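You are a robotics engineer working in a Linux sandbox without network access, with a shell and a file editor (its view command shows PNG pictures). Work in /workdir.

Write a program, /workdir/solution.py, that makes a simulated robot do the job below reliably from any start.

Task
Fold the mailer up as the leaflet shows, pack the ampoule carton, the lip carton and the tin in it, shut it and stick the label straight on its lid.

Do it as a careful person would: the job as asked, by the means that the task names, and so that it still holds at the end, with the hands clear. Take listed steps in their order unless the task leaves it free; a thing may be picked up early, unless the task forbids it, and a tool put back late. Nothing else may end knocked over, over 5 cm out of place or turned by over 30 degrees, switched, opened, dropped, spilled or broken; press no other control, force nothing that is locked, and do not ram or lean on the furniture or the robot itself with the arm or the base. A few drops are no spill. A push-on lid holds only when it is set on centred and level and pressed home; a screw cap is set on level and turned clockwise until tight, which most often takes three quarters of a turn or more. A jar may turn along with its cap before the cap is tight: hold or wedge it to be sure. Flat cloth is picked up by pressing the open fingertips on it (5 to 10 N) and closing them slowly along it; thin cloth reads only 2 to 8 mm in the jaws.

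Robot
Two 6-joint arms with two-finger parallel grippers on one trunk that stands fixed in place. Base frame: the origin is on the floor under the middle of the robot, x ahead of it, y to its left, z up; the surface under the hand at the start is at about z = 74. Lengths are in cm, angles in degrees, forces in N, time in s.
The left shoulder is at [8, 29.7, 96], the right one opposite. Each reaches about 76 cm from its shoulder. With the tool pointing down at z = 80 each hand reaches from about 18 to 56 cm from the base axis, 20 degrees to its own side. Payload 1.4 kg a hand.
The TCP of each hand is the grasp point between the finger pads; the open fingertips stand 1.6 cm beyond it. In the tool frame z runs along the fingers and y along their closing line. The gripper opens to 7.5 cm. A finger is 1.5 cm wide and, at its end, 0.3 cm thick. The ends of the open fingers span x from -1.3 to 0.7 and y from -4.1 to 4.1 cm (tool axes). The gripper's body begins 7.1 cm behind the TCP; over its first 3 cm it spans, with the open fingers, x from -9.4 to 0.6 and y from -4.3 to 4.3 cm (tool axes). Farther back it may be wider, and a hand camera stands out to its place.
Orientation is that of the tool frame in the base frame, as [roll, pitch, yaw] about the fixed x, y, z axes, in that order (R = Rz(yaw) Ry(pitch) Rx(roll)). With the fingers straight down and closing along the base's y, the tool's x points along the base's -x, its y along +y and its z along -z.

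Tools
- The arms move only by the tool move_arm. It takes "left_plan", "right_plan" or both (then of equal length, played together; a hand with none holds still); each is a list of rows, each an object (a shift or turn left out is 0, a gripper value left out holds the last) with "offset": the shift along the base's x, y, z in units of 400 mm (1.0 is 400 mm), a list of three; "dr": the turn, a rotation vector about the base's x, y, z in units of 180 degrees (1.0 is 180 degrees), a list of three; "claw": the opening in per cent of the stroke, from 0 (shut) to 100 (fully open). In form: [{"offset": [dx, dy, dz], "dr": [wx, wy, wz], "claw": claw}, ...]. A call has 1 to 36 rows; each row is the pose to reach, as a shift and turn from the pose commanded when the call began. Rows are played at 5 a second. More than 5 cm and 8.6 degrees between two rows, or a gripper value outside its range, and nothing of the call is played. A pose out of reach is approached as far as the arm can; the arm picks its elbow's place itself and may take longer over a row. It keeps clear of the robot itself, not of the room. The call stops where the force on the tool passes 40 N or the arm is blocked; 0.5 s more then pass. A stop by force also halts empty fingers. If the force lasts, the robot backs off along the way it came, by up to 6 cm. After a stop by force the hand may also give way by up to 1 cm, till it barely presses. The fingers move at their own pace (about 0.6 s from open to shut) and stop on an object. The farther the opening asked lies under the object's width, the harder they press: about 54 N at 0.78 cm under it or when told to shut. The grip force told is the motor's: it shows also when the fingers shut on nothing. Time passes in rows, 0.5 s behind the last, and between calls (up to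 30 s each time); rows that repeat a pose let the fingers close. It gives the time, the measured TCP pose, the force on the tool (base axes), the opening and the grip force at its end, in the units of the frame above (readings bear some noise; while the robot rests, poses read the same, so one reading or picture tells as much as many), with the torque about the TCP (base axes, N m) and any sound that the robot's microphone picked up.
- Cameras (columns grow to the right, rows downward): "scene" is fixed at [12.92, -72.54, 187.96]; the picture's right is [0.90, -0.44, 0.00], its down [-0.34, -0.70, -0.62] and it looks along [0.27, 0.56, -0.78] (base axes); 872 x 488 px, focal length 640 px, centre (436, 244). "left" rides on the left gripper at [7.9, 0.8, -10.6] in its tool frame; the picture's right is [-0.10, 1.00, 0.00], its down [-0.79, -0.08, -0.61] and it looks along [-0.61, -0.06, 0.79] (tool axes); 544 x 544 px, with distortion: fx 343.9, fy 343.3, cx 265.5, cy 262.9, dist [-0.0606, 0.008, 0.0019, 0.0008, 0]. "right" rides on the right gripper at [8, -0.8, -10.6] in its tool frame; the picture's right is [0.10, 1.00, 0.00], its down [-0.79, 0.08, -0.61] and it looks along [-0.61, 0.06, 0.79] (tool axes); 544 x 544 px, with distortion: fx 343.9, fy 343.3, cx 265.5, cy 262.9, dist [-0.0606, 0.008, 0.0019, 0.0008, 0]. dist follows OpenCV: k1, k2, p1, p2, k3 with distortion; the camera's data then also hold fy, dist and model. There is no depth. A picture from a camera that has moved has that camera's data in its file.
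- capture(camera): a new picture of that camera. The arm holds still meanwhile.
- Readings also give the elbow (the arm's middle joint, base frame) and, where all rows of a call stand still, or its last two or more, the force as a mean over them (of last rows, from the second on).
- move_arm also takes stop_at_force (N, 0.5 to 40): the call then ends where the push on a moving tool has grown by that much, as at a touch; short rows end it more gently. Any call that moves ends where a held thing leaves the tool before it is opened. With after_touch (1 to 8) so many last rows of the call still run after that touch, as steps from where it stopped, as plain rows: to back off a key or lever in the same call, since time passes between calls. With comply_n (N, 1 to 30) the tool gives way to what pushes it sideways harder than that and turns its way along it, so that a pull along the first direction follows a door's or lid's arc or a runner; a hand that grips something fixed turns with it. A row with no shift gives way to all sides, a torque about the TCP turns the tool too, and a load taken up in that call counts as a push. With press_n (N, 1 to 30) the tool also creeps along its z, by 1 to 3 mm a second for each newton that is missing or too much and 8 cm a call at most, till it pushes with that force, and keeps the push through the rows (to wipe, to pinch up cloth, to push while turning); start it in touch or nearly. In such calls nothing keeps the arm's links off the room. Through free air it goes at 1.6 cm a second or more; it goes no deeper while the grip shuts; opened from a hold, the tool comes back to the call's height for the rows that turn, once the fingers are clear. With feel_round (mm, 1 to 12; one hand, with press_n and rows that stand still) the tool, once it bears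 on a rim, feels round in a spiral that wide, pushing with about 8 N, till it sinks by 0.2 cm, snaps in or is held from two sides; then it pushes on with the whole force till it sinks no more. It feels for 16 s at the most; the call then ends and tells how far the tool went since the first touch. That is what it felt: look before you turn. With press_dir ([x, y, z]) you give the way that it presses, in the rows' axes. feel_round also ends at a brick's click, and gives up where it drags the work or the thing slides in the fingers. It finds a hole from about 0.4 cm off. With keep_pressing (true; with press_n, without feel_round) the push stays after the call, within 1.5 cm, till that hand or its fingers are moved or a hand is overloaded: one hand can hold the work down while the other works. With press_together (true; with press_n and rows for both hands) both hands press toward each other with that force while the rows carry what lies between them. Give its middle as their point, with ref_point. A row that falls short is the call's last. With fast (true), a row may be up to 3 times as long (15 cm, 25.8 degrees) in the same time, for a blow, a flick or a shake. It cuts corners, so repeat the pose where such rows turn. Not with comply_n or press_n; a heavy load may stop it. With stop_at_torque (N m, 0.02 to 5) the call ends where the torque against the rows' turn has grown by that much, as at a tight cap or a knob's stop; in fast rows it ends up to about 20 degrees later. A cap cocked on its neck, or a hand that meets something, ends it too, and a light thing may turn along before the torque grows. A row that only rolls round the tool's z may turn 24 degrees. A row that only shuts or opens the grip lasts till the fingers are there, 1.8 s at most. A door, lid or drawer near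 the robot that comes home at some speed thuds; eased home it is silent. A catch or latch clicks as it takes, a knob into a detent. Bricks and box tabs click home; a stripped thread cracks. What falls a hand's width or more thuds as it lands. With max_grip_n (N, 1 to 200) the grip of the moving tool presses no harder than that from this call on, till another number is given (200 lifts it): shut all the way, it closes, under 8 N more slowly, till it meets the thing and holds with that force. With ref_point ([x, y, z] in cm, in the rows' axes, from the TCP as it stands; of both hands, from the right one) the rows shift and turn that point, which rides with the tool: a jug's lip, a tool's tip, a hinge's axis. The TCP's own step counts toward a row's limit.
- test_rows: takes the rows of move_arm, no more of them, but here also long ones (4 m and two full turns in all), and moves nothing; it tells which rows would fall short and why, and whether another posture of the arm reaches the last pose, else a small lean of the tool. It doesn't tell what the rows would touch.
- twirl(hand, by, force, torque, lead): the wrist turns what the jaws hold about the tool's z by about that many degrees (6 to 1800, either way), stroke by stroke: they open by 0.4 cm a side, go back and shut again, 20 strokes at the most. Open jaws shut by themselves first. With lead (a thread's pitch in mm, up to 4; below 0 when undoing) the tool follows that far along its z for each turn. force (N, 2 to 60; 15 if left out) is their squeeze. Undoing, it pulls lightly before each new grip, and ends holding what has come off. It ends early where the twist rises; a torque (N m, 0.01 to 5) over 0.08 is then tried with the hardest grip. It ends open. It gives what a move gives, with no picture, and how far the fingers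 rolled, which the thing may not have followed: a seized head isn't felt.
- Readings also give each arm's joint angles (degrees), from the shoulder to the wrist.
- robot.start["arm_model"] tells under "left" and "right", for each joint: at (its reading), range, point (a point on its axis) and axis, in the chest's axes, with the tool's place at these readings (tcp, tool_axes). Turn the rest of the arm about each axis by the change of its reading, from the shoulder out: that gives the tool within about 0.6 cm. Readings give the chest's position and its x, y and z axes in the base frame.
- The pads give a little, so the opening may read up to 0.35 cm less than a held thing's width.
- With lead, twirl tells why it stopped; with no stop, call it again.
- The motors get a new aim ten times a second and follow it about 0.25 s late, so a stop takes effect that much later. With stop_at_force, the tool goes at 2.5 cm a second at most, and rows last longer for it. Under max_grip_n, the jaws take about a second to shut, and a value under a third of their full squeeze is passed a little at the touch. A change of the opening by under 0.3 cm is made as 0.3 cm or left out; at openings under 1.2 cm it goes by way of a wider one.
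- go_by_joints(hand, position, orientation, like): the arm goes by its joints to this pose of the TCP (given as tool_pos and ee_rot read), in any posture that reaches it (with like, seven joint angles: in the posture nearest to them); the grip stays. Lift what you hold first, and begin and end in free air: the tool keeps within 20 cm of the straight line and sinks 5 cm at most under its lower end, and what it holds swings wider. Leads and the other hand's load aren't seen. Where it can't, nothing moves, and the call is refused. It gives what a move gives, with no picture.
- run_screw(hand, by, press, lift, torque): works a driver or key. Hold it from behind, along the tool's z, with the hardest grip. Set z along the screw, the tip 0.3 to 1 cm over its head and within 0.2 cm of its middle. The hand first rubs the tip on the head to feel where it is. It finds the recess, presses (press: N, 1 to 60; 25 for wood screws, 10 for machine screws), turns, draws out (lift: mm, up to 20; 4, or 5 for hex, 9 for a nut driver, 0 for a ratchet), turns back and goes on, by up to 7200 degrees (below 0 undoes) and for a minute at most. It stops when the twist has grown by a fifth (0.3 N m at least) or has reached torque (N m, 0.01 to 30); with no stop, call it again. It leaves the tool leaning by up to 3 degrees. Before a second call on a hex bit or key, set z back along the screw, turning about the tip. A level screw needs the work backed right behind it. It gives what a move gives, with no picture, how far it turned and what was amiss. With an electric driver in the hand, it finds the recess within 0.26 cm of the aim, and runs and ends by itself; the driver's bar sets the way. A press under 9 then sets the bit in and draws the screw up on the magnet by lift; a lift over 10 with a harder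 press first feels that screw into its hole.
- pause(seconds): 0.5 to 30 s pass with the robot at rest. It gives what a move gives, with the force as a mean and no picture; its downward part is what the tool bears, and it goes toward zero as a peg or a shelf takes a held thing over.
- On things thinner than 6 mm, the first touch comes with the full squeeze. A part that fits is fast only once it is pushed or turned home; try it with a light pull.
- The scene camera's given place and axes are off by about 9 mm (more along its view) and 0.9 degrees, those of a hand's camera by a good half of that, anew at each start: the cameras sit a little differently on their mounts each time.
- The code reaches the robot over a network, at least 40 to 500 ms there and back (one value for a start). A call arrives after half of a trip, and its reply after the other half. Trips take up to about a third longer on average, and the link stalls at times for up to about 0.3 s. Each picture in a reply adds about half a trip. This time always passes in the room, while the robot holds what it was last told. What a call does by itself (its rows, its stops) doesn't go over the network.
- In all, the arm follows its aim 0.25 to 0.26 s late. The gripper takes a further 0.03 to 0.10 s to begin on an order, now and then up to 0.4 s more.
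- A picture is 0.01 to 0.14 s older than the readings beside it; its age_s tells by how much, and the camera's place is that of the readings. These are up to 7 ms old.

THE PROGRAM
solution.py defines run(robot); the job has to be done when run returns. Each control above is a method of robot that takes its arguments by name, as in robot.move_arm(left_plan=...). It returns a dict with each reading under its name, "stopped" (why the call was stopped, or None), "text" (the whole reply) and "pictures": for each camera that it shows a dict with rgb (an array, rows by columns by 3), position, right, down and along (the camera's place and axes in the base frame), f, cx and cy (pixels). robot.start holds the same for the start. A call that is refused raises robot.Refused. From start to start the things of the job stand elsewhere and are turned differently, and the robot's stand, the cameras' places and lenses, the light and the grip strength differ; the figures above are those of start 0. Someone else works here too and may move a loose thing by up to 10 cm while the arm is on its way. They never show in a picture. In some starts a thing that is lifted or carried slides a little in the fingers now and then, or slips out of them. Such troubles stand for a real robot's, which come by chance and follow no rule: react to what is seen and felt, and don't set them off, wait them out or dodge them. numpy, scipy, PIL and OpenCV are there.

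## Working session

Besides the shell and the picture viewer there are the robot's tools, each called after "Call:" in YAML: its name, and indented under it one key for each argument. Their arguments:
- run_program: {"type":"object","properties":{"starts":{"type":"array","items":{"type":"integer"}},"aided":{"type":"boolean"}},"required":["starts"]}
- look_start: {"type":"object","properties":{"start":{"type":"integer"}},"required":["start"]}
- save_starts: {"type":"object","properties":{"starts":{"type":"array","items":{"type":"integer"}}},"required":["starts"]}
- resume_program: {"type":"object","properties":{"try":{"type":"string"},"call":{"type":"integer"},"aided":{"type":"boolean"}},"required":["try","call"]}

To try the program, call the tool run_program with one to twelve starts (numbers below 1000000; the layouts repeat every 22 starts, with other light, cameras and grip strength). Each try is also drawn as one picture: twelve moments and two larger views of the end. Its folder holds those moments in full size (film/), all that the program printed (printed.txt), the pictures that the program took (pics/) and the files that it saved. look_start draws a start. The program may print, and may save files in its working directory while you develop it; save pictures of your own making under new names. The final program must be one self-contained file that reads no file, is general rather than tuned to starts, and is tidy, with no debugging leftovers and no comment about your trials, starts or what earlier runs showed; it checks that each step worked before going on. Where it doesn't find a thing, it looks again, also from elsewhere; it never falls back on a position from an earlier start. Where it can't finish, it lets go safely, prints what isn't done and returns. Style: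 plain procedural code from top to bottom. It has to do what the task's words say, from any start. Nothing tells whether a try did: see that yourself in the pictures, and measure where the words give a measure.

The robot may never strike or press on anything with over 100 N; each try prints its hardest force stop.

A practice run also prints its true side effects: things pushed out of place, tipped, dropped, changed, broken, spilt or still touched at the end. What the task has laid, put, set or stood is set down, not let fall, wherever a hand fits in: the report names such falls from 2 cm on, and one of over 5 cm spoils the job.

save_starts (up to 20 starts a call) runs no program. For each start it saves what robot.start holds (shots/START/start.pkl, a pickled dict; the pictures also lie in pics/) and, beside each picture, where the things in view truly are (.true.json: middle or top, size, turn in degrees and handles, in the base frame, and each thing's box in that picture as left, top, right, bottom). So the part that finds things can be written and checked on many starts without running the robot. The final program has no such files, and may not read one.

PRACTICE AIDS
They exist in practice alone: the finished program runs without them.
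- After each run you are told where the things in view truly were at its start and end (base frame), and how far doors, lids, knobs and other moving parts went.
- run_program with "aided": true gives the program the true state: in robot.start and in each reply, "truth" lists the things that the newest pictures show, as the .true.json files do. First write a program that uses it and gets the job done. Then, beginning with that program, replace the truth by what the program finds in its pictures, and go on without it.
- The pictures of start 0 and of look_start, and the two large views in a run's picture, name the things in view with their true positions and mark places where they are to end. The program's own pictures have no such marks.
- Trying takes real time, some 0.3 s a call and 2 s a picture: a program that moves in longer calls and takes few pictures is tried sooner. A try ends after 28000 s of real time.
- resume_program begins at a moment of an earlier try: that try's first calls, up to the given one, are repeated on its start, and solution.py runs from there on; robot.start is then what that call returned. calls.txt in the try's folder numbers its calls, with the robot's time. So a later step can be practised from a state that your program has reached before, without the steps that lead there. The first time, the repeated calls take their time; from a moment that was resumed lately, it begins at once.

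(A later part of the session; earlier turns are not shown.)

View /workdir/v/sc0.png

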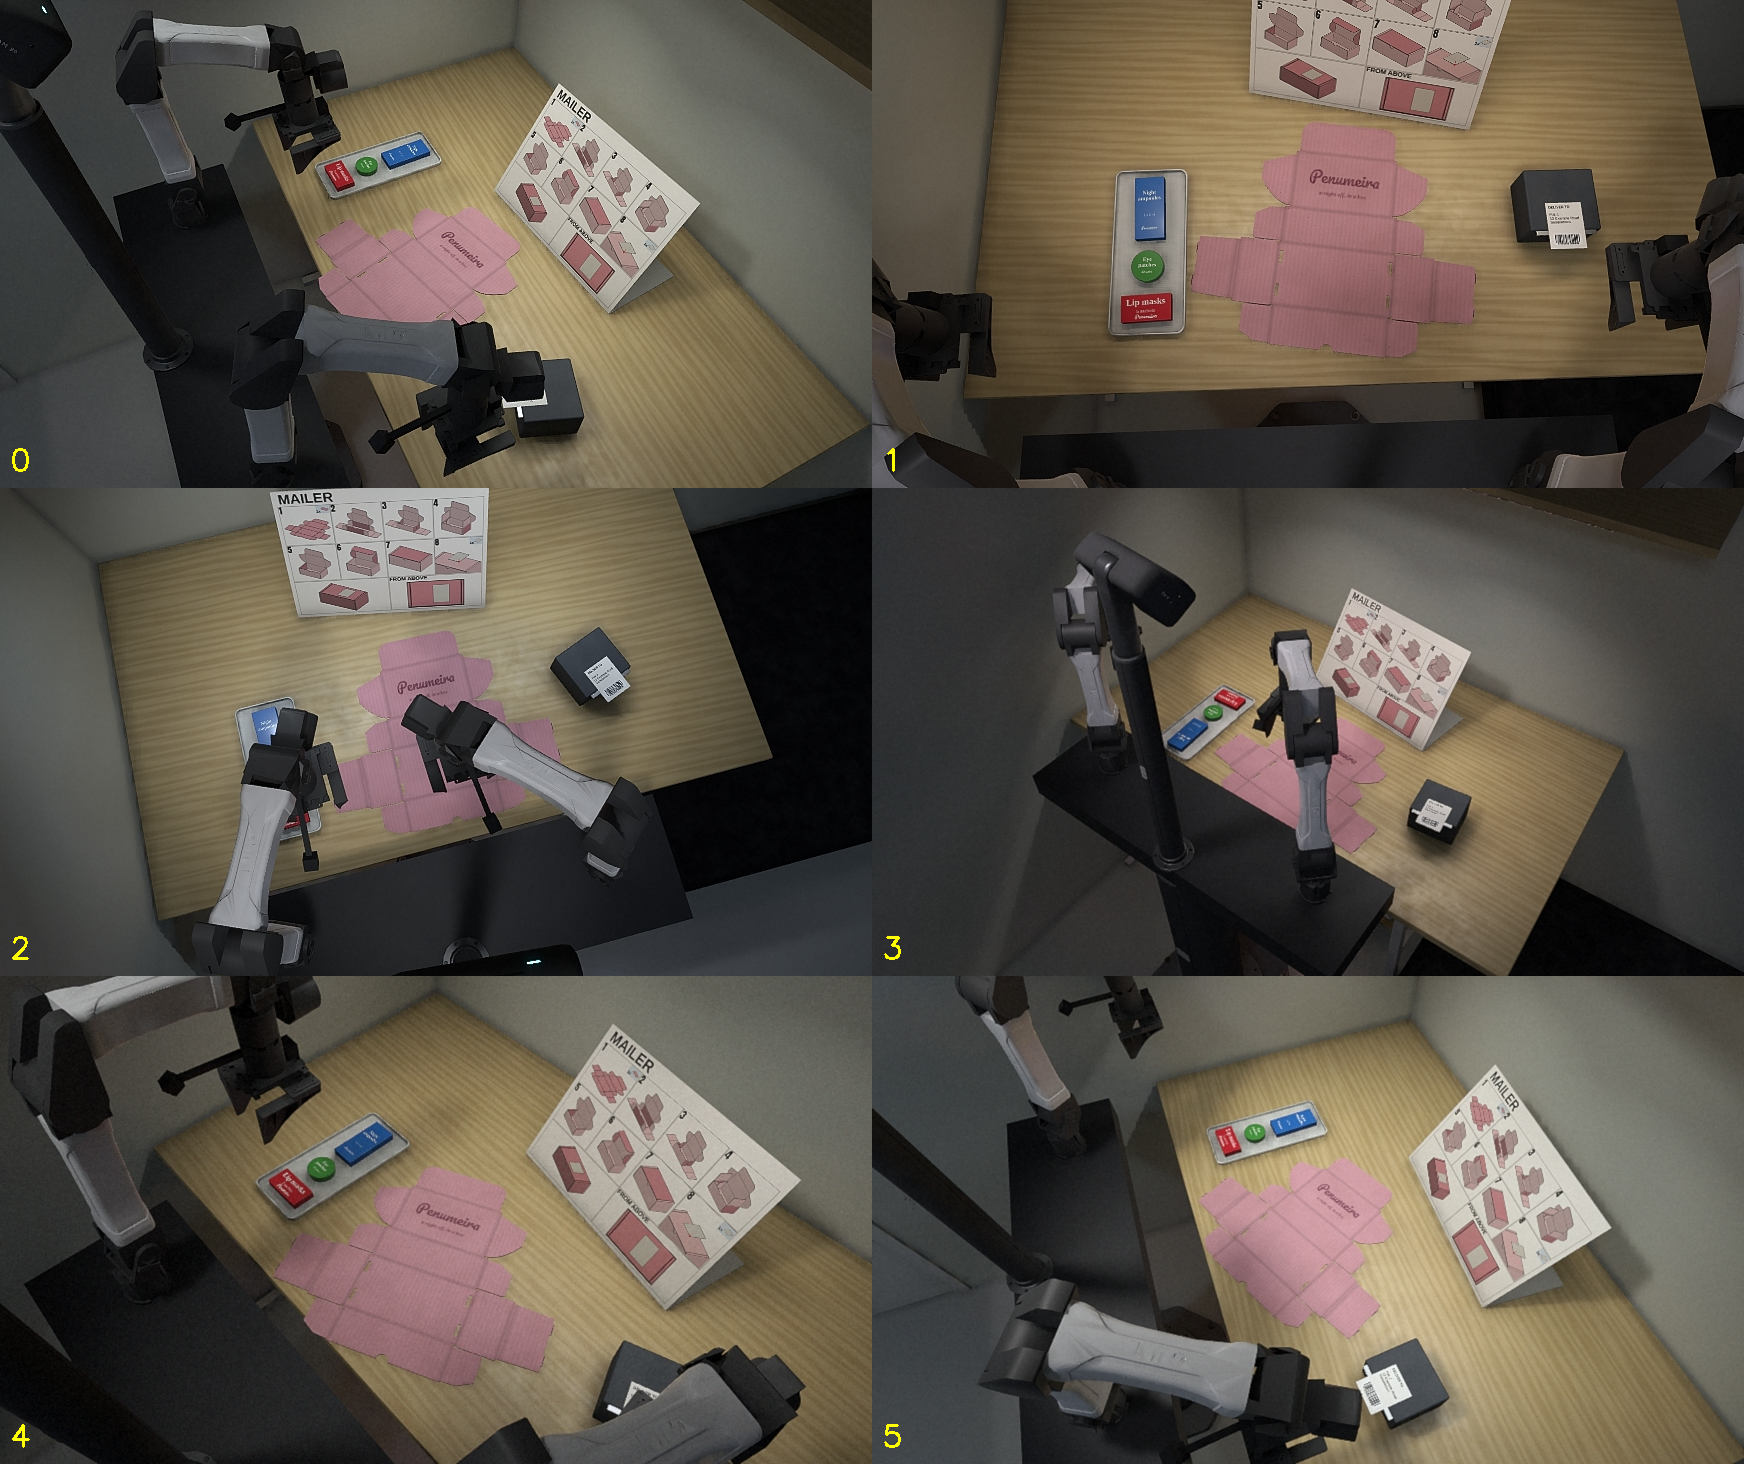

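View /workdir/v/leaf.png

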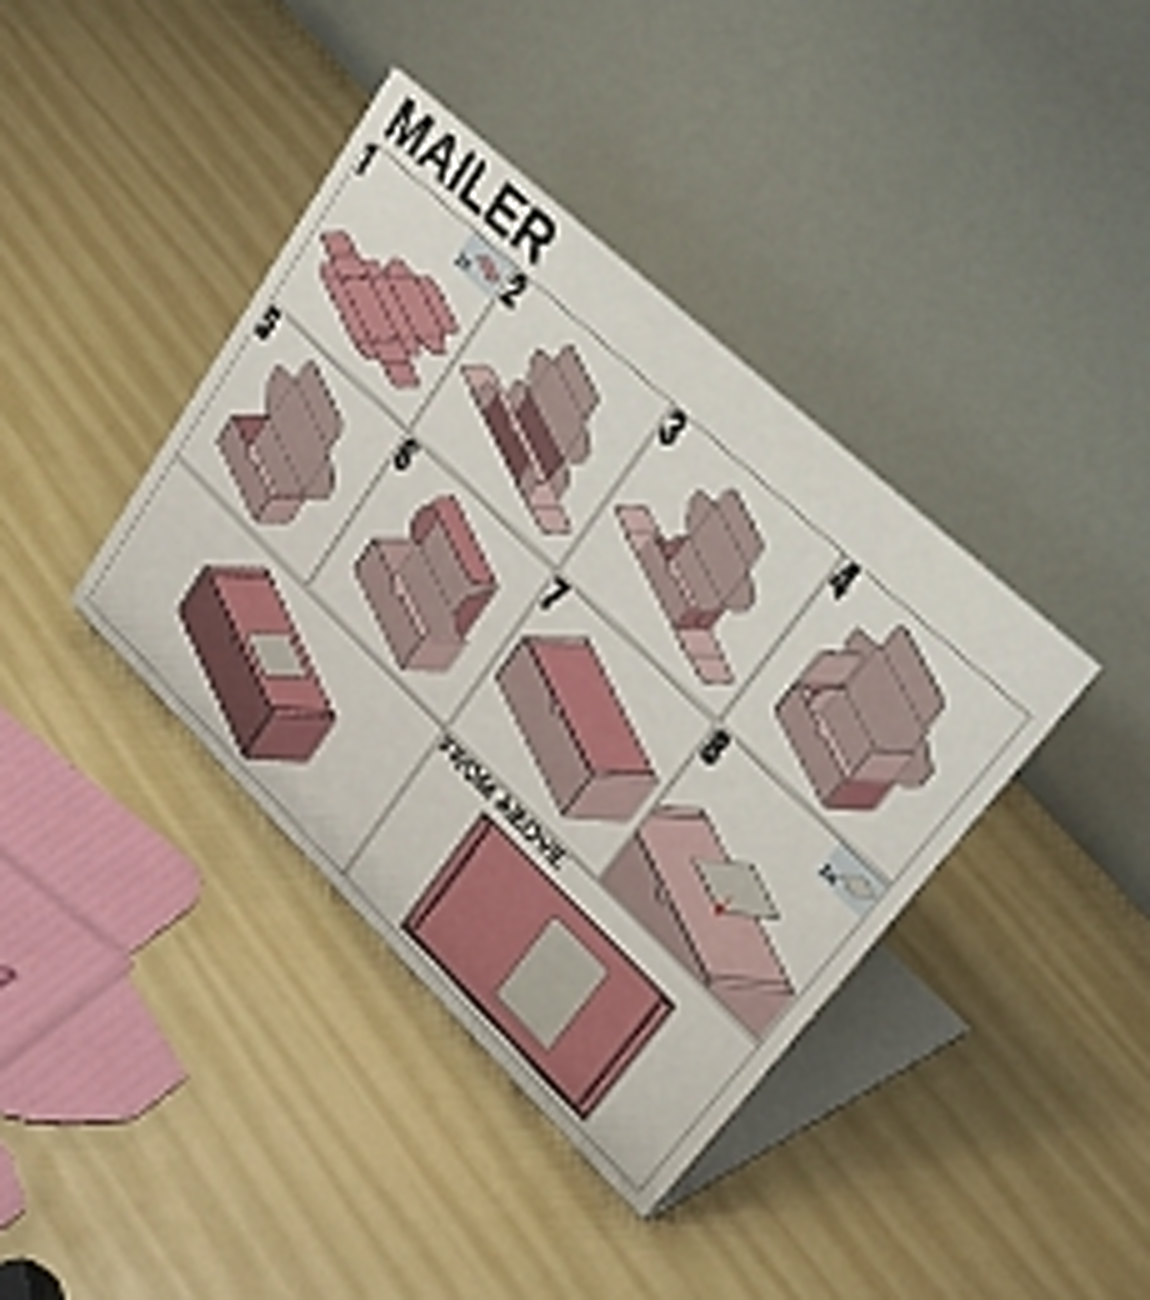

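View /workdir/v/sc6.png

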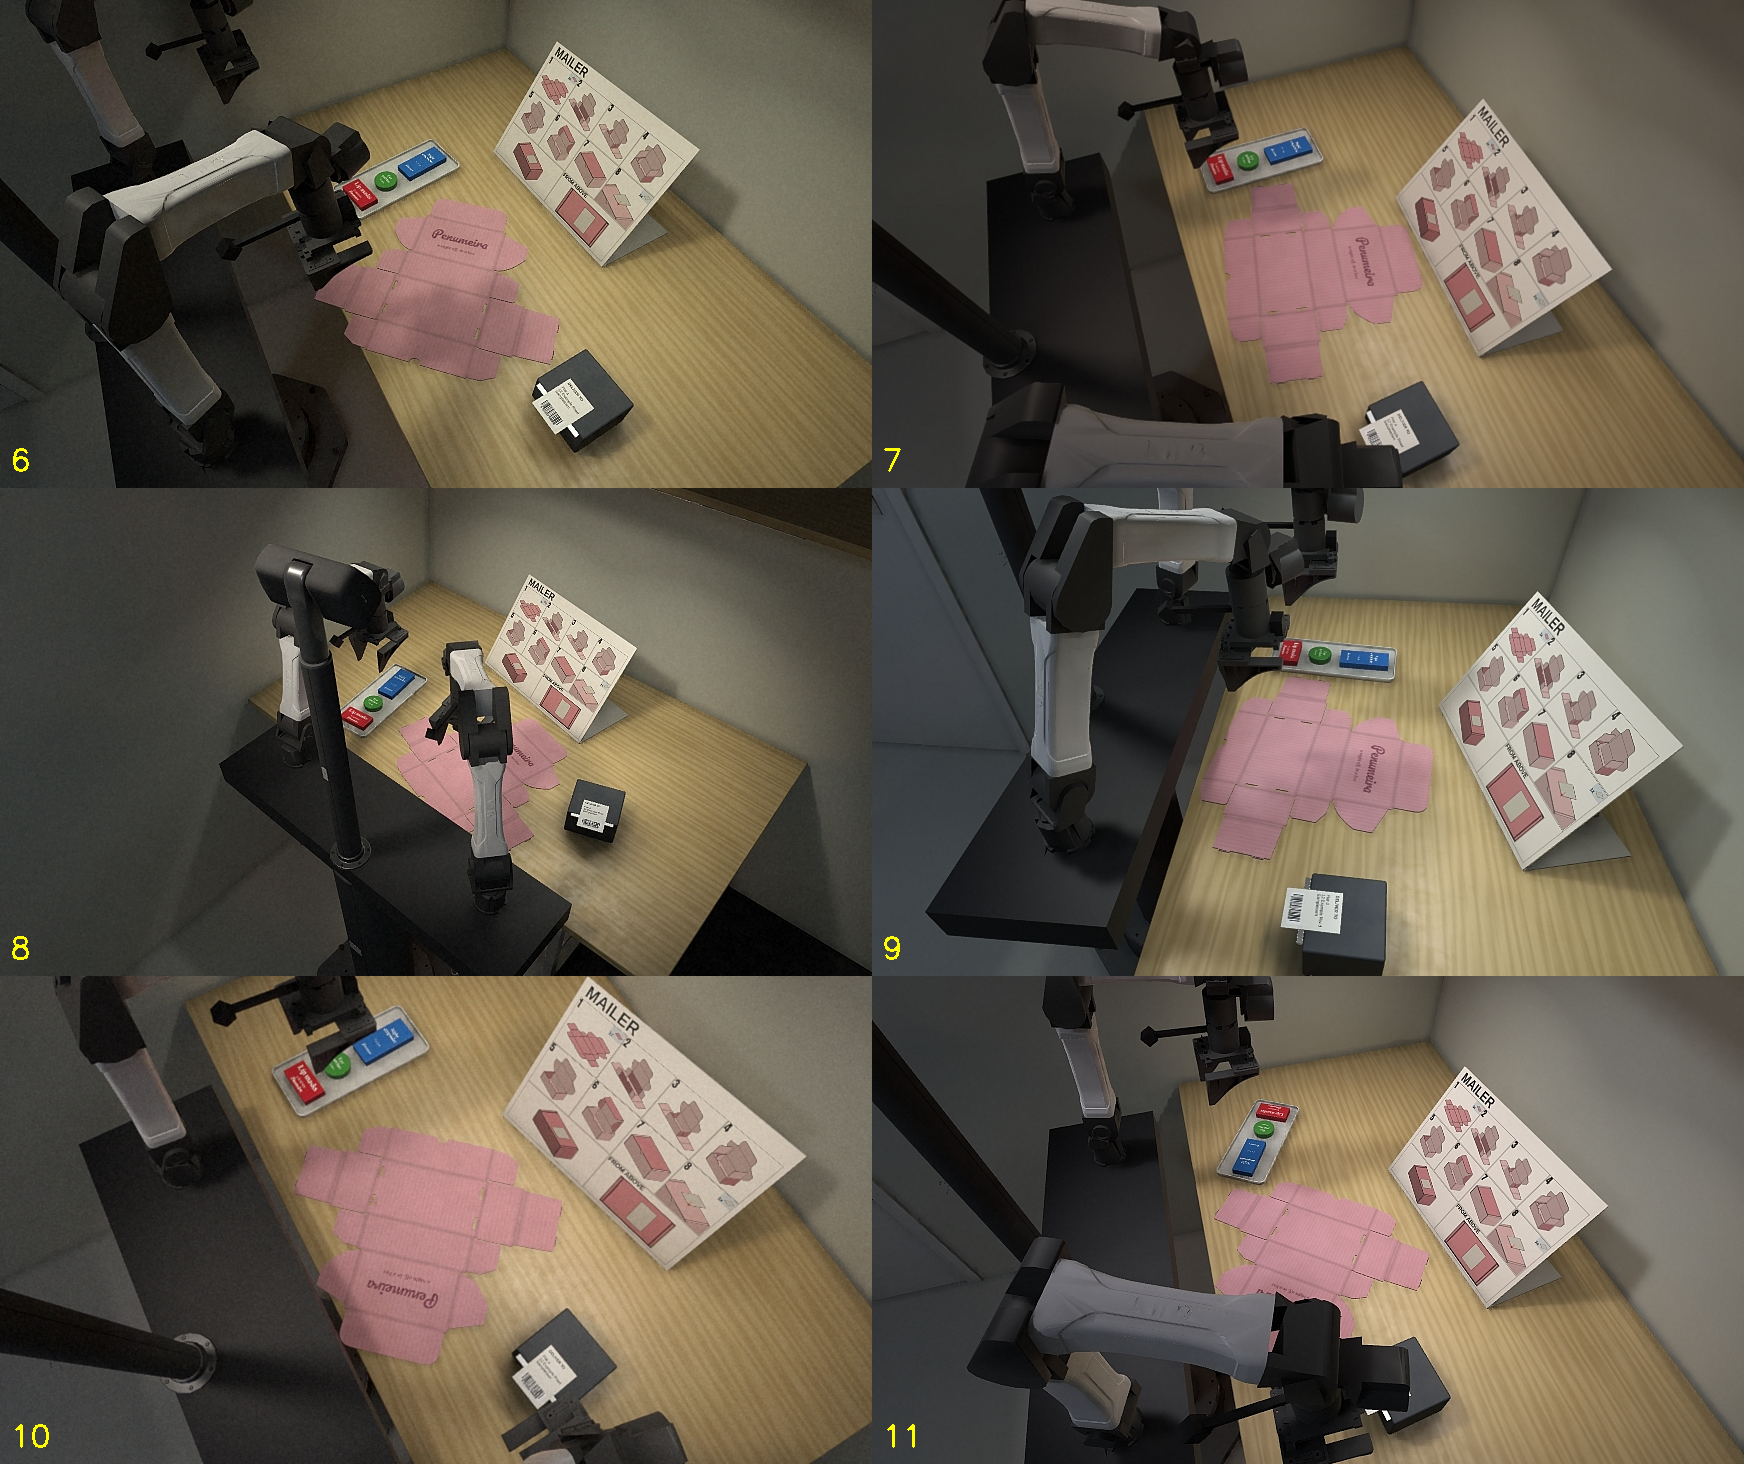

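View /workdir/v/sc12.png

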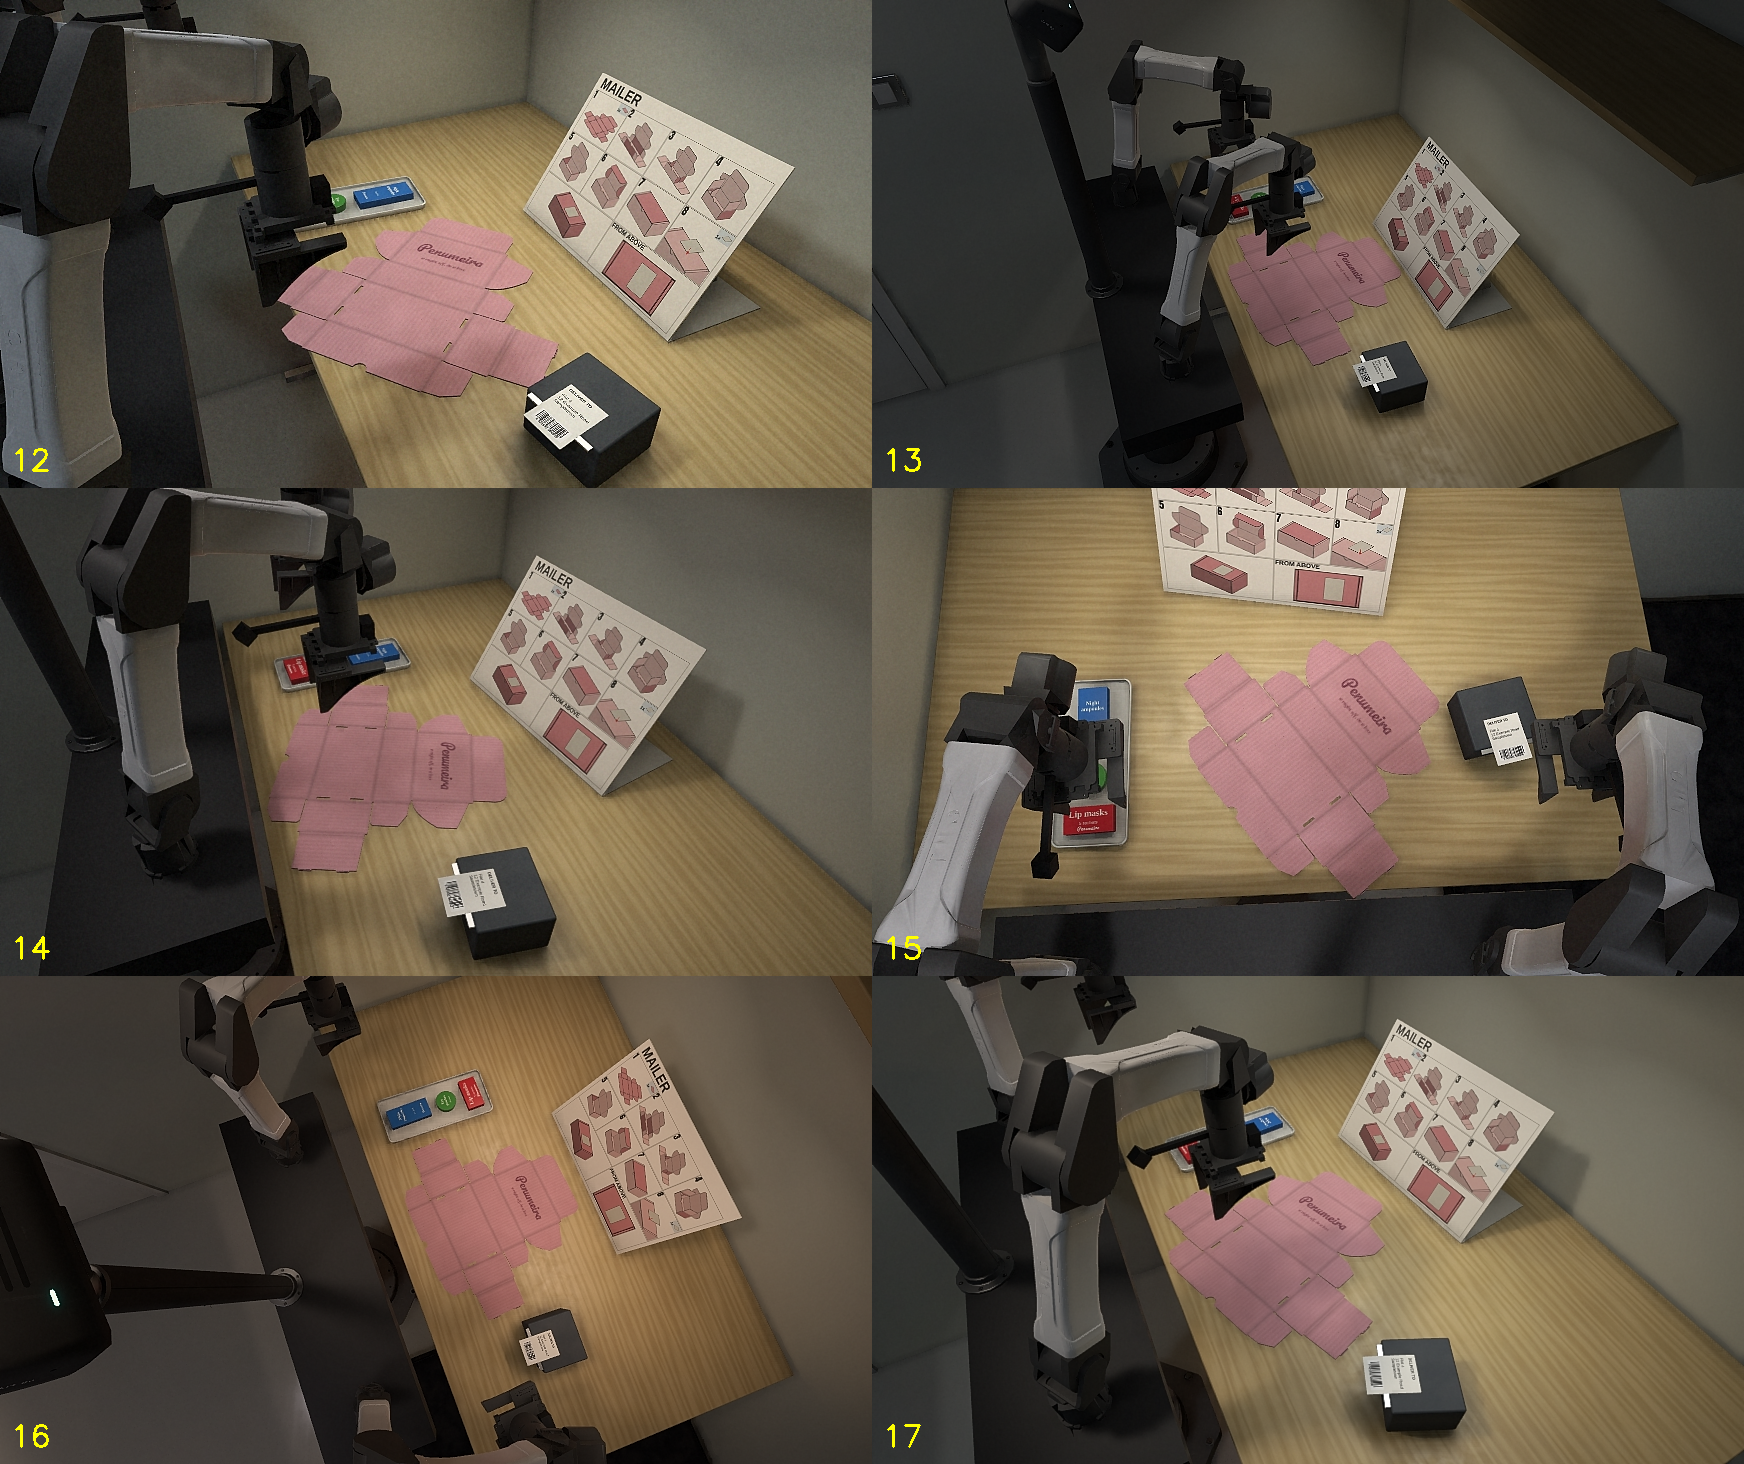

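View /workdir/v/sc18.png

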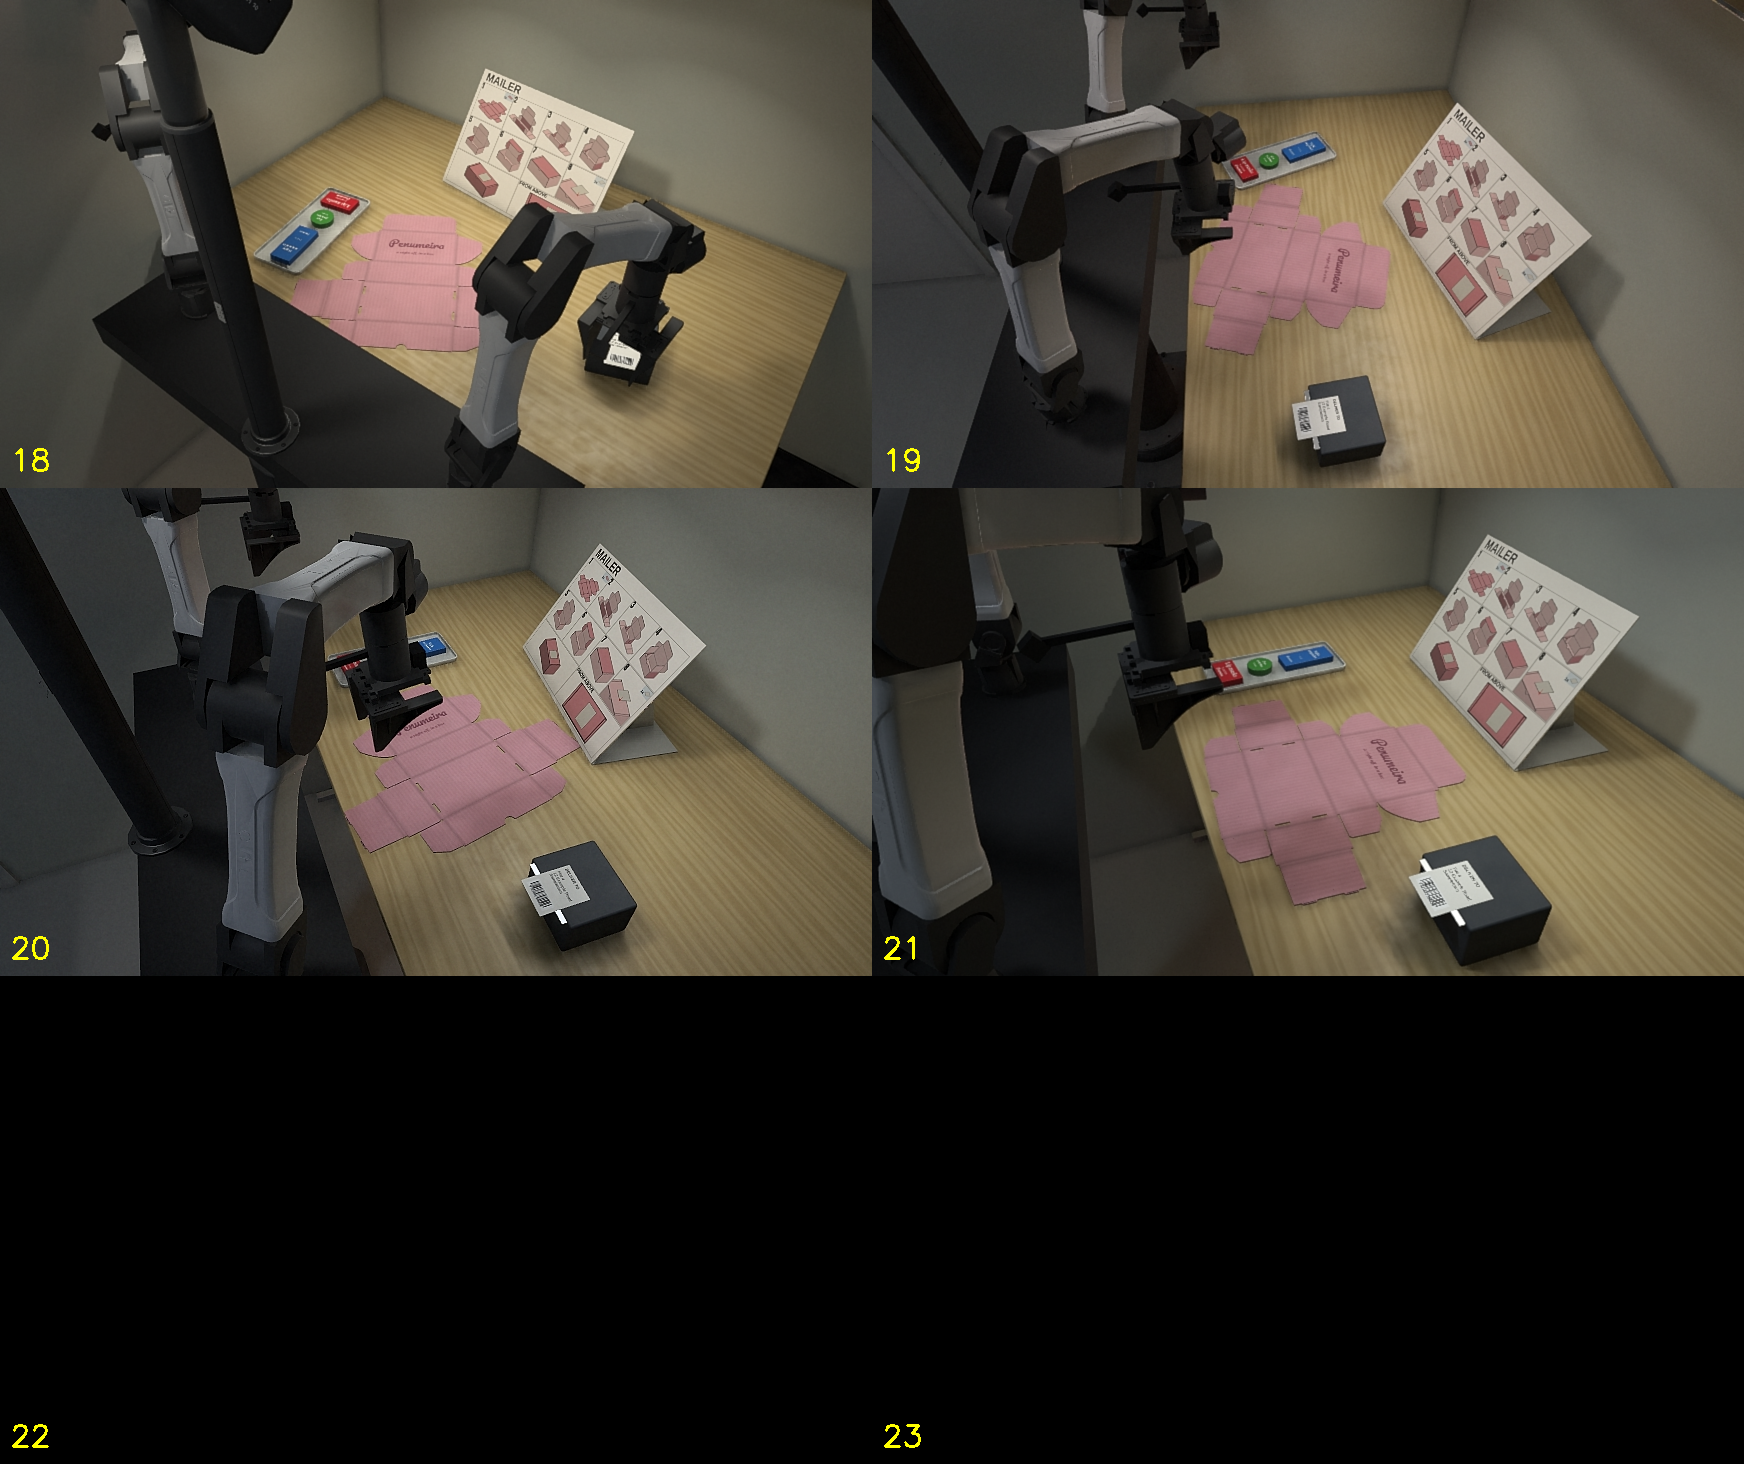

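```bash
cd /workdir; python3 - <<'E'
import json, numpy as np, collections
acc=collections.defaultdict(list)
other=collections.defaultdict(list)
for i in range(22):
    d={}
    for c in ('scene','left','right'):
        for t in json.load(open(f'/workdir/shots/{i}/pics/000_{c}.true.json'))['things']: d[t['name']]=t
    m=d['mailer']; a=np.radians(m['yaw']); c=np.array(m['centre'])
    # refine yaw from axes
    R=np.array([[np.cos(a),-np.sin(a),0],[np.sin(a),np.cos(a),0],[0,0,1]])
    for n,t in d.items():
        if n.startswith('mailer '):
            for k in ('centre','pivot','top'):
                if k in t: acc[n,k].append(R.T@(np.array(t[k])-c))
            if 'handles' in t:
                for j,h in enumerate(t['handles']): acc[n,'h%d'%j].append(R.T@(np.array(h)-c))
            if 'axis' in t: acc[n,'axis'].append(R.T@np.array(t['axis']))
            if 'shut_open' in t: acc[n,'so'].append(t['shut_open']+[t['now']])
        elif n not in ('mailer','ampoule carton','lip carton','tin','label','label feeder','goods tray'): other[n].append((i,t))
for k in sorted(acc): print(k,len(acc[k]),np.round(np.mean(acc[k],0),2),np.round(np.std(acc[k],0),2))
for n in other: print(n,len(other[n]),other[n][:2])
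E
python3 - <<'E'
import pickle
for i in range(22):
    s=pickle.load(open(f'/workdir/shots/{i}/start.pkl','rb'))
    p=s['pictures']['scene']
    print(i,s['left_tool_pos'],s['right_tool_pos'],p['position'],p['f'],p.get('dist'),s['pictures']['left']['f'],s['chest position'])
E
```

```text
('mailer back wall', 'axis') 12 [ 1. -0.  0.] [0.   0.01 0.  ]
('mailer back wall', 'centre') 12 [0.02 9.08 0.  ] [0.04 0.04 0.  ]
('mailer back wall', 'pivot') 12 [0.01 5.65 0.  ] [0.03 0.03 0.  ]
('mailer back wall', 'so') 12 [90.  0.  0.] [0. 0. 0.]
('mailer front wall', 'axis') 16 [-1.  0.  0.] [0.   0.01 0.  ]
('mailer front wall', 'centre') 16 [ 0.02 -9.03  0.  ] [0.05 0.04 0.  ]
('mailer front wall', 'pivot') 16 [ 0.02 -5.65  0.  ] [0.04 0.03 0.  ]
('mailer front wall', 'so') 16 [90.  0.  0.] [0. 0. 0.]
('mailer inside', 'top') 22 [0.02 0.4  0.2 ] [0.03 0.03 0.  ]
('mailer left back ear', 'axis') 7 [-0.  1.  0.] [0. 0. 0.]
('mailer left back ear', 'centre') 7 [-12.48   8.91   0.  ] [0.07 0.04 0.  ]
('mailer left back ear', 'h0') 7 [-14.42   8.52   0.  ] [0.04 0.06 0.  ]
('mailer left back ear', 'pivot') 7 [-9.98  9.13  0.  ] [0.05 0.04 0.  ]
('mailer left back ear', 'so') 7 [90.  0.  0.] [0. 0. 0.]
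('mailer left front ear', 'axis') 17 [0. 1. 0.] [0.01 0.   0.  ]
('mailer left front ear', 'centre') 17 [-12.49  -8.91   0.  ] [0.04 0.07 0.  ]
('mailer left front ear', 'h0') 17 [-14.43  -8.53   0.  ] [0.06 0.06 0.  ]
('mailer left front ear', 'pivot') 17 [-9.98 -9.13  0.  ] [0.06 0.06 0.  ]
('mailer left front ear', 'so') 17 [90.  0.  0.] [0. 0. 0.]
('mailer left inner wall', 'axis') 17 [-0.  1.  0.] [0.01 0.   0.  ]
('mailer left inner wall', 'centre') 17 [-2.116e+01 -2.000e-02  0.000e+00] [0.04 0.09 0.  ]
('mailer left inner wall', 'h0') 17 [-2.373e+01 -2.000e-02  0.000e+00] [0.04 0.08 0.  ]
('mailer left inner wall', 'pivot') 17 [-1.78e+01 -1.00e-02  0.00e+00] [0.03 0.08 0.  ]
('mailer left inner wall', 'so') 17 [90.  0.  0.] [0. 0. 0.]
('mailer left lid wing', 'axis') 5 [-0.  1.  0.] [0.01 0.   0.  ]
('mailer left lid wing', 'centre') 5 [-11.72  17.94   0.  ] [0.13 0.09 0.  ]
('mailer left lid wing', 'h0') 5 [-14.29  19.02   0.  ] [0.11 0.11 0.  ]
('mailer left lid wing', 'pivot') 5 [-9.22 17.79  0.  ] [0.11 0.06 0.  ]
('mailer left lid wing', 'so') 5 [90.  0.  0.] [0. 0. 0.]
('mailer left outer wall', 'axis') 15 [-0.  1.  0.] [0.01 0.   0.  ]
('mailer left outer wall', 'centre') 15 [-13.73  -0.02   0.  ] [0.05 0.05 0.  ]
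('mailer left outer wall', 'pivot') 15 [-10.33   0.     0.  ] [0.03 0.05 0.  ]
('mailer left outer wall', 'so') 15 [90.  0.  0.] [0. 0. 0.]
('mailer left wall top', 'axis') 15 [-0.  1.  0.] [0.01 0.   0.  ]
('mailer left wall top', 'centre') 15 [-17.46  -0.02   0.  ] [0.03 0.07 0.  ]
('mailer left wall top', 'pivot') 15 [-1.711e+01 -1.000e-02  0.000e+00] [0.03 0.09 0.  ]
('mailer left wall top', 'so') 15 [90.  0.  0.] [0. 0. 0.]
('mailer lid', 'axis') 2 [1.   0.01 0.  ] [0. 0. 0.]
('mailer lid', 'centre') 2 [-0.05 17.92  0.  ] [0.05 0.   0.  ]
('mailer lid', 'pivot') 2 [ 0.   12.45  0.  ] [0.05 0.   0.  ]
('mailer lid', 'so') 2 [90.  0.  0.] [0. 0. 0.]
('mailer right back ear', 'axis') 13 [ 0. -1.  0.] [0.01 0.   0.  ]
('mailer right back ear', 'centre') 13 [12.52  8.92  0.  ] [0.06 0.06 0.  ]
('mailer right back ear', 'h0') 13 [14.45  8.53  0.  ] [0.05 0.07 0.  ]
('mailer right back ear', 'pivot') 13 [10.    9.12  0.  ] [0.04 0.05 0.  ]
('mailer right back ear', 'so') 13 [90.  0.  0.] [0. 0. 0.]
('mailer right front ear', 'axis') 20 [ 0. -1.  0.] [0.01 0.   0.  ]
('mailer right front ear', 'centre') 20 [12.54 -8.9   0.  ] [0.06 0.07 0.  ]
('mailer right front ear', 'h0') 20 [14.46 -8.52  0.  ] [0.04 0.06 0.  ]
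('mailer right front ear', 'pivot') 20 [10.01 -9.12  0.  ] [0.05 0.07 0.  ]
('mailer right front ear', 'so') 20 [90.  0.  0.] [0. 0. 0.]
('mailer right inner wall', 'axis') 15 [ 0. -1.  0.] [0.01 0.   0.  ]
('mailer right inner wall', 'centre') 15 [21.17  0.03  0.  ] [0.03 0.11 0.  ]
('mailer right inner wall', 'h0') 15 [23.74  0.03  0.  ] [0.04 0.12 0.  ]
('mailer right inner wall', 'pivot') 15 [17.83  0.03  0.  ] [0.04 0.08 0.  ]
('mailer right inner wall', 'so') 15 [90.  0.  0.] [0. 0. 0.]
('mailer right lid wing', 'axis') 2 [ 0. -1.  0.] [0. 0. 0.]
('mailer right lid wing', 'centre') 2 [11.69 17.97  0.  ] [0.   0.01 0.  ]
('mailer right lid wing', 'h0') 2 [14.29 19.05  0.  ] [0.02 0.03 0.  ]
('mailer right lid wing', 'pivot') 2 [ 9.15 17.81  0.  ] [0.06 0.02 0.  ]
('mailer right lid wing', 'so') 2 [90.  0.  0.] [0. 0. 0.]
('mailer right outer wall', 'axis') 17 [ 0. -1.  0.] [0.01 0.   0.  ]
('mailer right outer wall', 'centre') 17 [1.375e+01 1.000e-02 0.000e+00] [0.03 0.07 0.  ]
('mailer right outer wall', 'pivot') 17 [1.034e+01 1.000e-02 0.000e+00] [0.03 0.06 0.  ]
('mailer right outer wall', 'so') 17 [90.  0.  0.] [0. 0. 0.]
('mailer right wall top', 'axis') 18 [ 0. -1.  0.] [0.01 0.   0.  ]
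('mailer right wall top', 'centre') 18 [1.75e+01 1.00e-02 0.00e+00] [0.04 0.08 0.  ]
('mailer right wall top', 'pivot') 18 [17.14 -0.    0.  ] [0.04 0.08 0.  ]
('mailer right wall top', 'so') 18 [90.  0.  0.] [0. 0. 0.]
('mailer tuck flap', 'axis') 2 [1. 0. 0.] [0.   0.01 0.  ]
('mailer tuck flap', 'centre') 2 [ 0.06 26.43  0.  ] [0.2  0.04 0.  ]
('mailer tuck flap', 'h0') 2 [2.00e-02 2.87e+01 0.00e+00] [0.21 0.03 0.  ]
('mailer tuck flap', 'pivot') 2 [ 0.03 23.38  0.  ] [0.14 0.05 0.  ]
('mailer tuck flap', 'so') 2 [90.  0.  0.] [0. 0. 0.]
0 [29.05, 26.12, 97.82] [29.58, -40.65, 95.46] [ 12.92 -72.54 187.96] 639.6 None 343.9 [-0.01, 0.0, 96.0]
1 [24.49, 48.4, 95.56] [27.72, -44.09, 98.01] [ 16.58   2.03 182.67] 636.2 None 343.9 [0.0, -0.01, 96.01]
2 [27.61, 18.64, 101.56] [26.08, -7.81, 99.9] [ 12.35   0.59 216.5 ] 670.4 None 343.9 [0.01, 0.0, 96.01]
3 [23.53, 49.23, 98.59] [26.48, -6.96, 100.14] [-57.27 -73.   206.31] 670.4 None 343.9 [-0.0, -0.0, 96.01]
4 [31.31, 33.22, 101.42] [30.13, -38.96, 95.22] [  5.94 -34.55 167.95] 600.7 None 343.9 [0.0, 0.0, 95.99]
5 [25.13, 48.19, 95.45] [27.16, -44.62, 95.5] [ 32.72 -55.74 169.24] 476.4 None 343.9 [0.01, -0.0, 95.99]
6 [28.34, 43.08, 95.53] [29.09, -16.21, 98.29] [ 25.84 -66.25 163.27] 515.4 None 343.9 [0.01, 0.0, 95.99]
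7 [35.46, 26.56, 95.64] [29.59, -39.97, 95.36] [ 32.08 -47.55 166.16] 494.1 None 343.9 [-0.0, 0.02, 96.0]
8 [35.88, 33.81, 95.62] [27.14, -2.07, 95.67] [-53.18 -70.85 208.66] 670.4 None 343.9 [0.01, -0.0, 96.0]
9 [32.96, 21.56, 99.24] [26.81, -2.46, 95.66] [ 44.84 -73.31 149.69] 536.1 None 343.9 [-0.02, 0.01, 96.0]
10 [32.66, 30.58, 101.13] [31.2, -36.54, 95.26] [ 24.   -25.29 175.68] 581.6 None 343.9 [0.02, 0.0, 96.0]
11 [30.22, 25.54, 102.8] [30.12, -39.75, 98.75] [ 29.38 -54.   161.79] 474.0 None 343.9 [-0.01, 0.01, 95.99]
12 [20.82, 51.92, 100.33] [26.88, -5.1, 95.63] [ 21.26 -67.99 140.38] 616.1 None 343.9 [-0.02, 0.0, 96.0]
13 [29.46, 16.0, 100.78] [32.51, -8.27, 95.67] [ 1.5000e-01 -1.2074e+02  2.0228e+02] 670.4 None 343.9 [-0.0, -0.0, 96.01]
14 [29.94, 15.38, 97.76] [30.45, -13.64, 95.68] [ 20.94 -82.65 145.87] 539.0 None 343.9 [-0.0, -0.01, 96.01]
15 [30.45, 24.95, 99.1] [28.92, -41.54, 95.3] [ 18.51  -2.92 182.4 ] 618.1 None 343.9 [0.0, -0.01, 96.01]
16 [22.7, 50.5, 95.5] [28.87, -41.57, 95.46] [ 28.23 -12.62 183.02] 409.6 None 343.9 [-0.01, 0.01, 95.99]
17 [25.68, 47.38, 99.33] [32.17, -9.23, 95.65] [ 19.79 -69.25 155.5 ] 505.5 None 343.9 [-0.0, -0.02, 96.0]
18 [19.72, 52.37, 100.37] [30.47, -38.56, 95.46] [-37.8  -55.67 175.17] 670.4 None 343.9 [-0.01, 0.0, 96.01]
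19 [24.32, 59.69, 95.83] [26.53, -5.01, 95.68] [ 40.2  -64.87 161.01] 481.6 None 343.9 [-0.0, 0.0, 95.99]
20 [20.35, 52.08, 101.09] [27.12, -3.71, 98.79] [ 12.5  -57.17 149.29] 526.3 None 343.9 [0.01, -0.0, 95.98]
21 [29.89, 26.01, 100.5] [26.53, -6.87, 97.82] [ 25.2  -66.51 137.66] 560.1 None 343.9 [-0.03, -0.0, 95.99]
```

```bash
mkdir -p /workdir/dev; cd /workdir; cat > dev/base.py <<'E'
import numpy as np, cv2, pickle, time
from scipy.spatial.transform import Rotation as Rot, Slerp
np.set_printoptions(precision=2, suppress=True, linewidth=160)
def rpy(e): return Rot.from_euler('xyz', e, degrees=True).as_matrix()
def rv(v): return Rot.from_rotvec(np.asarray(v,float), degrees=True).as_matrix()
def unit(v): v=np.asarray(v,float); return v/np.linalg.norm(v)
def frame(z,x):
    z=unit(z); x=np.asarray(x,float); x=unit(x-z*(x@z)); return np.column_stack([x,np.cross(z,x),z])
class S: pass
def init(robot):
    S.r=robot; S.last=robot.start; S.cmd={}; S.log=[]
    for h in ('left','right'): S.cmd[h]=meas(h)
def meas(h): return np.array(S.last[h+'_tool_pos'],float), rpy(S.last[h+'_ee_rot'])
def steps(a,b,cm,deg):
    return max(1,int(np.ceil(max(np.linalg.norm(b[0]-a[0])/cm, np.degrees(Rot.from_matrix(b[1]@a[1].T).magnitude())/deg))))
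def lerp(a,b,t):
    return a[0]+(b[0]-a[0])*t, Rot.from_rotvec(Rot.from_matrix(b[1]@a[1].T).as_rotvec()*t).as_matrix()@a[1]
def row(h,p,claw=None):
    c=S.cmd[h]
    r={'offset':[float(x) for x in (p[0]-c[0])/40],'dr':[float(x) for x in Rot.from_matrix(p[1]@c[1].T).as_rotvec()/np.pi]}
    if claw is not None: r['claw']=float(claw)
    return r
def go(h,p=None,R=None,claw=None,cm=4,deg=8,hold=1,**kw):
    a=S.cmd[h]; b=(a[0] if p is None else np.array(p,float), a[1] if R is None else R)
    n=steps(a,b,cm,deg); P=[lerp(a,b,(i+1)/n) for i in range(n)]+[b]*hold
    for k in range(0,len(P),36):
        t=time.time()
        S.last=S.r.move_arm(**{h+'_plan':[row(h,q,claw) for q in P[k:k+36]]},**kw)
        S.cmd[h]=P[k:k+36][-1]
        if S.last['stopped']:
            print('STOP',S.last['stopped']); S.cmd[h]=meas(h); break
    m=meas(h)
    print(h,'t',S.last['time_s'],'cmd',b[0],'err',m[0]-b[0],Rot.from_matrix(m[1]@b[1].T).as_rotvec(degrees=True),'F',S.last[h+'_ft_force'],'gap',S.last[h+'_finger_gap'],'q',S.last[h+'_joint angles'],list(S.last.get('pictures',{})))
    return S.last
E
cat dev/base.py > solution.py; cat >> solution.py <<'E'
def run(robot):
    init(robot)
    print([a for a in dir(robot) if not a.startswith('_')])
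    r=go('right',[35,-30,100])
    print(r['text']); print(r.keys()); print(r.get('truth'))
    r=robot.capture(camera='right'); print(r['text']); print(r.keys())
    D=rpy([180,0,180])
    go('left',[35,10,103],rv([0,-25,0])@D)
    robot.capture(camera='left')
    go('left',[55,5,100],rv([0,-10,0])@D)
    robot.capture(camera='left')
    go('left',[38,0,103],rv([0,35,0])@D)
    robot.capture(camera='left')
    robot.capture(camera='scene')
    print(robot.test_rows(left_plan=[{'offset':[1,0,0]}])['text'])
E
```

```text
(no output)
```

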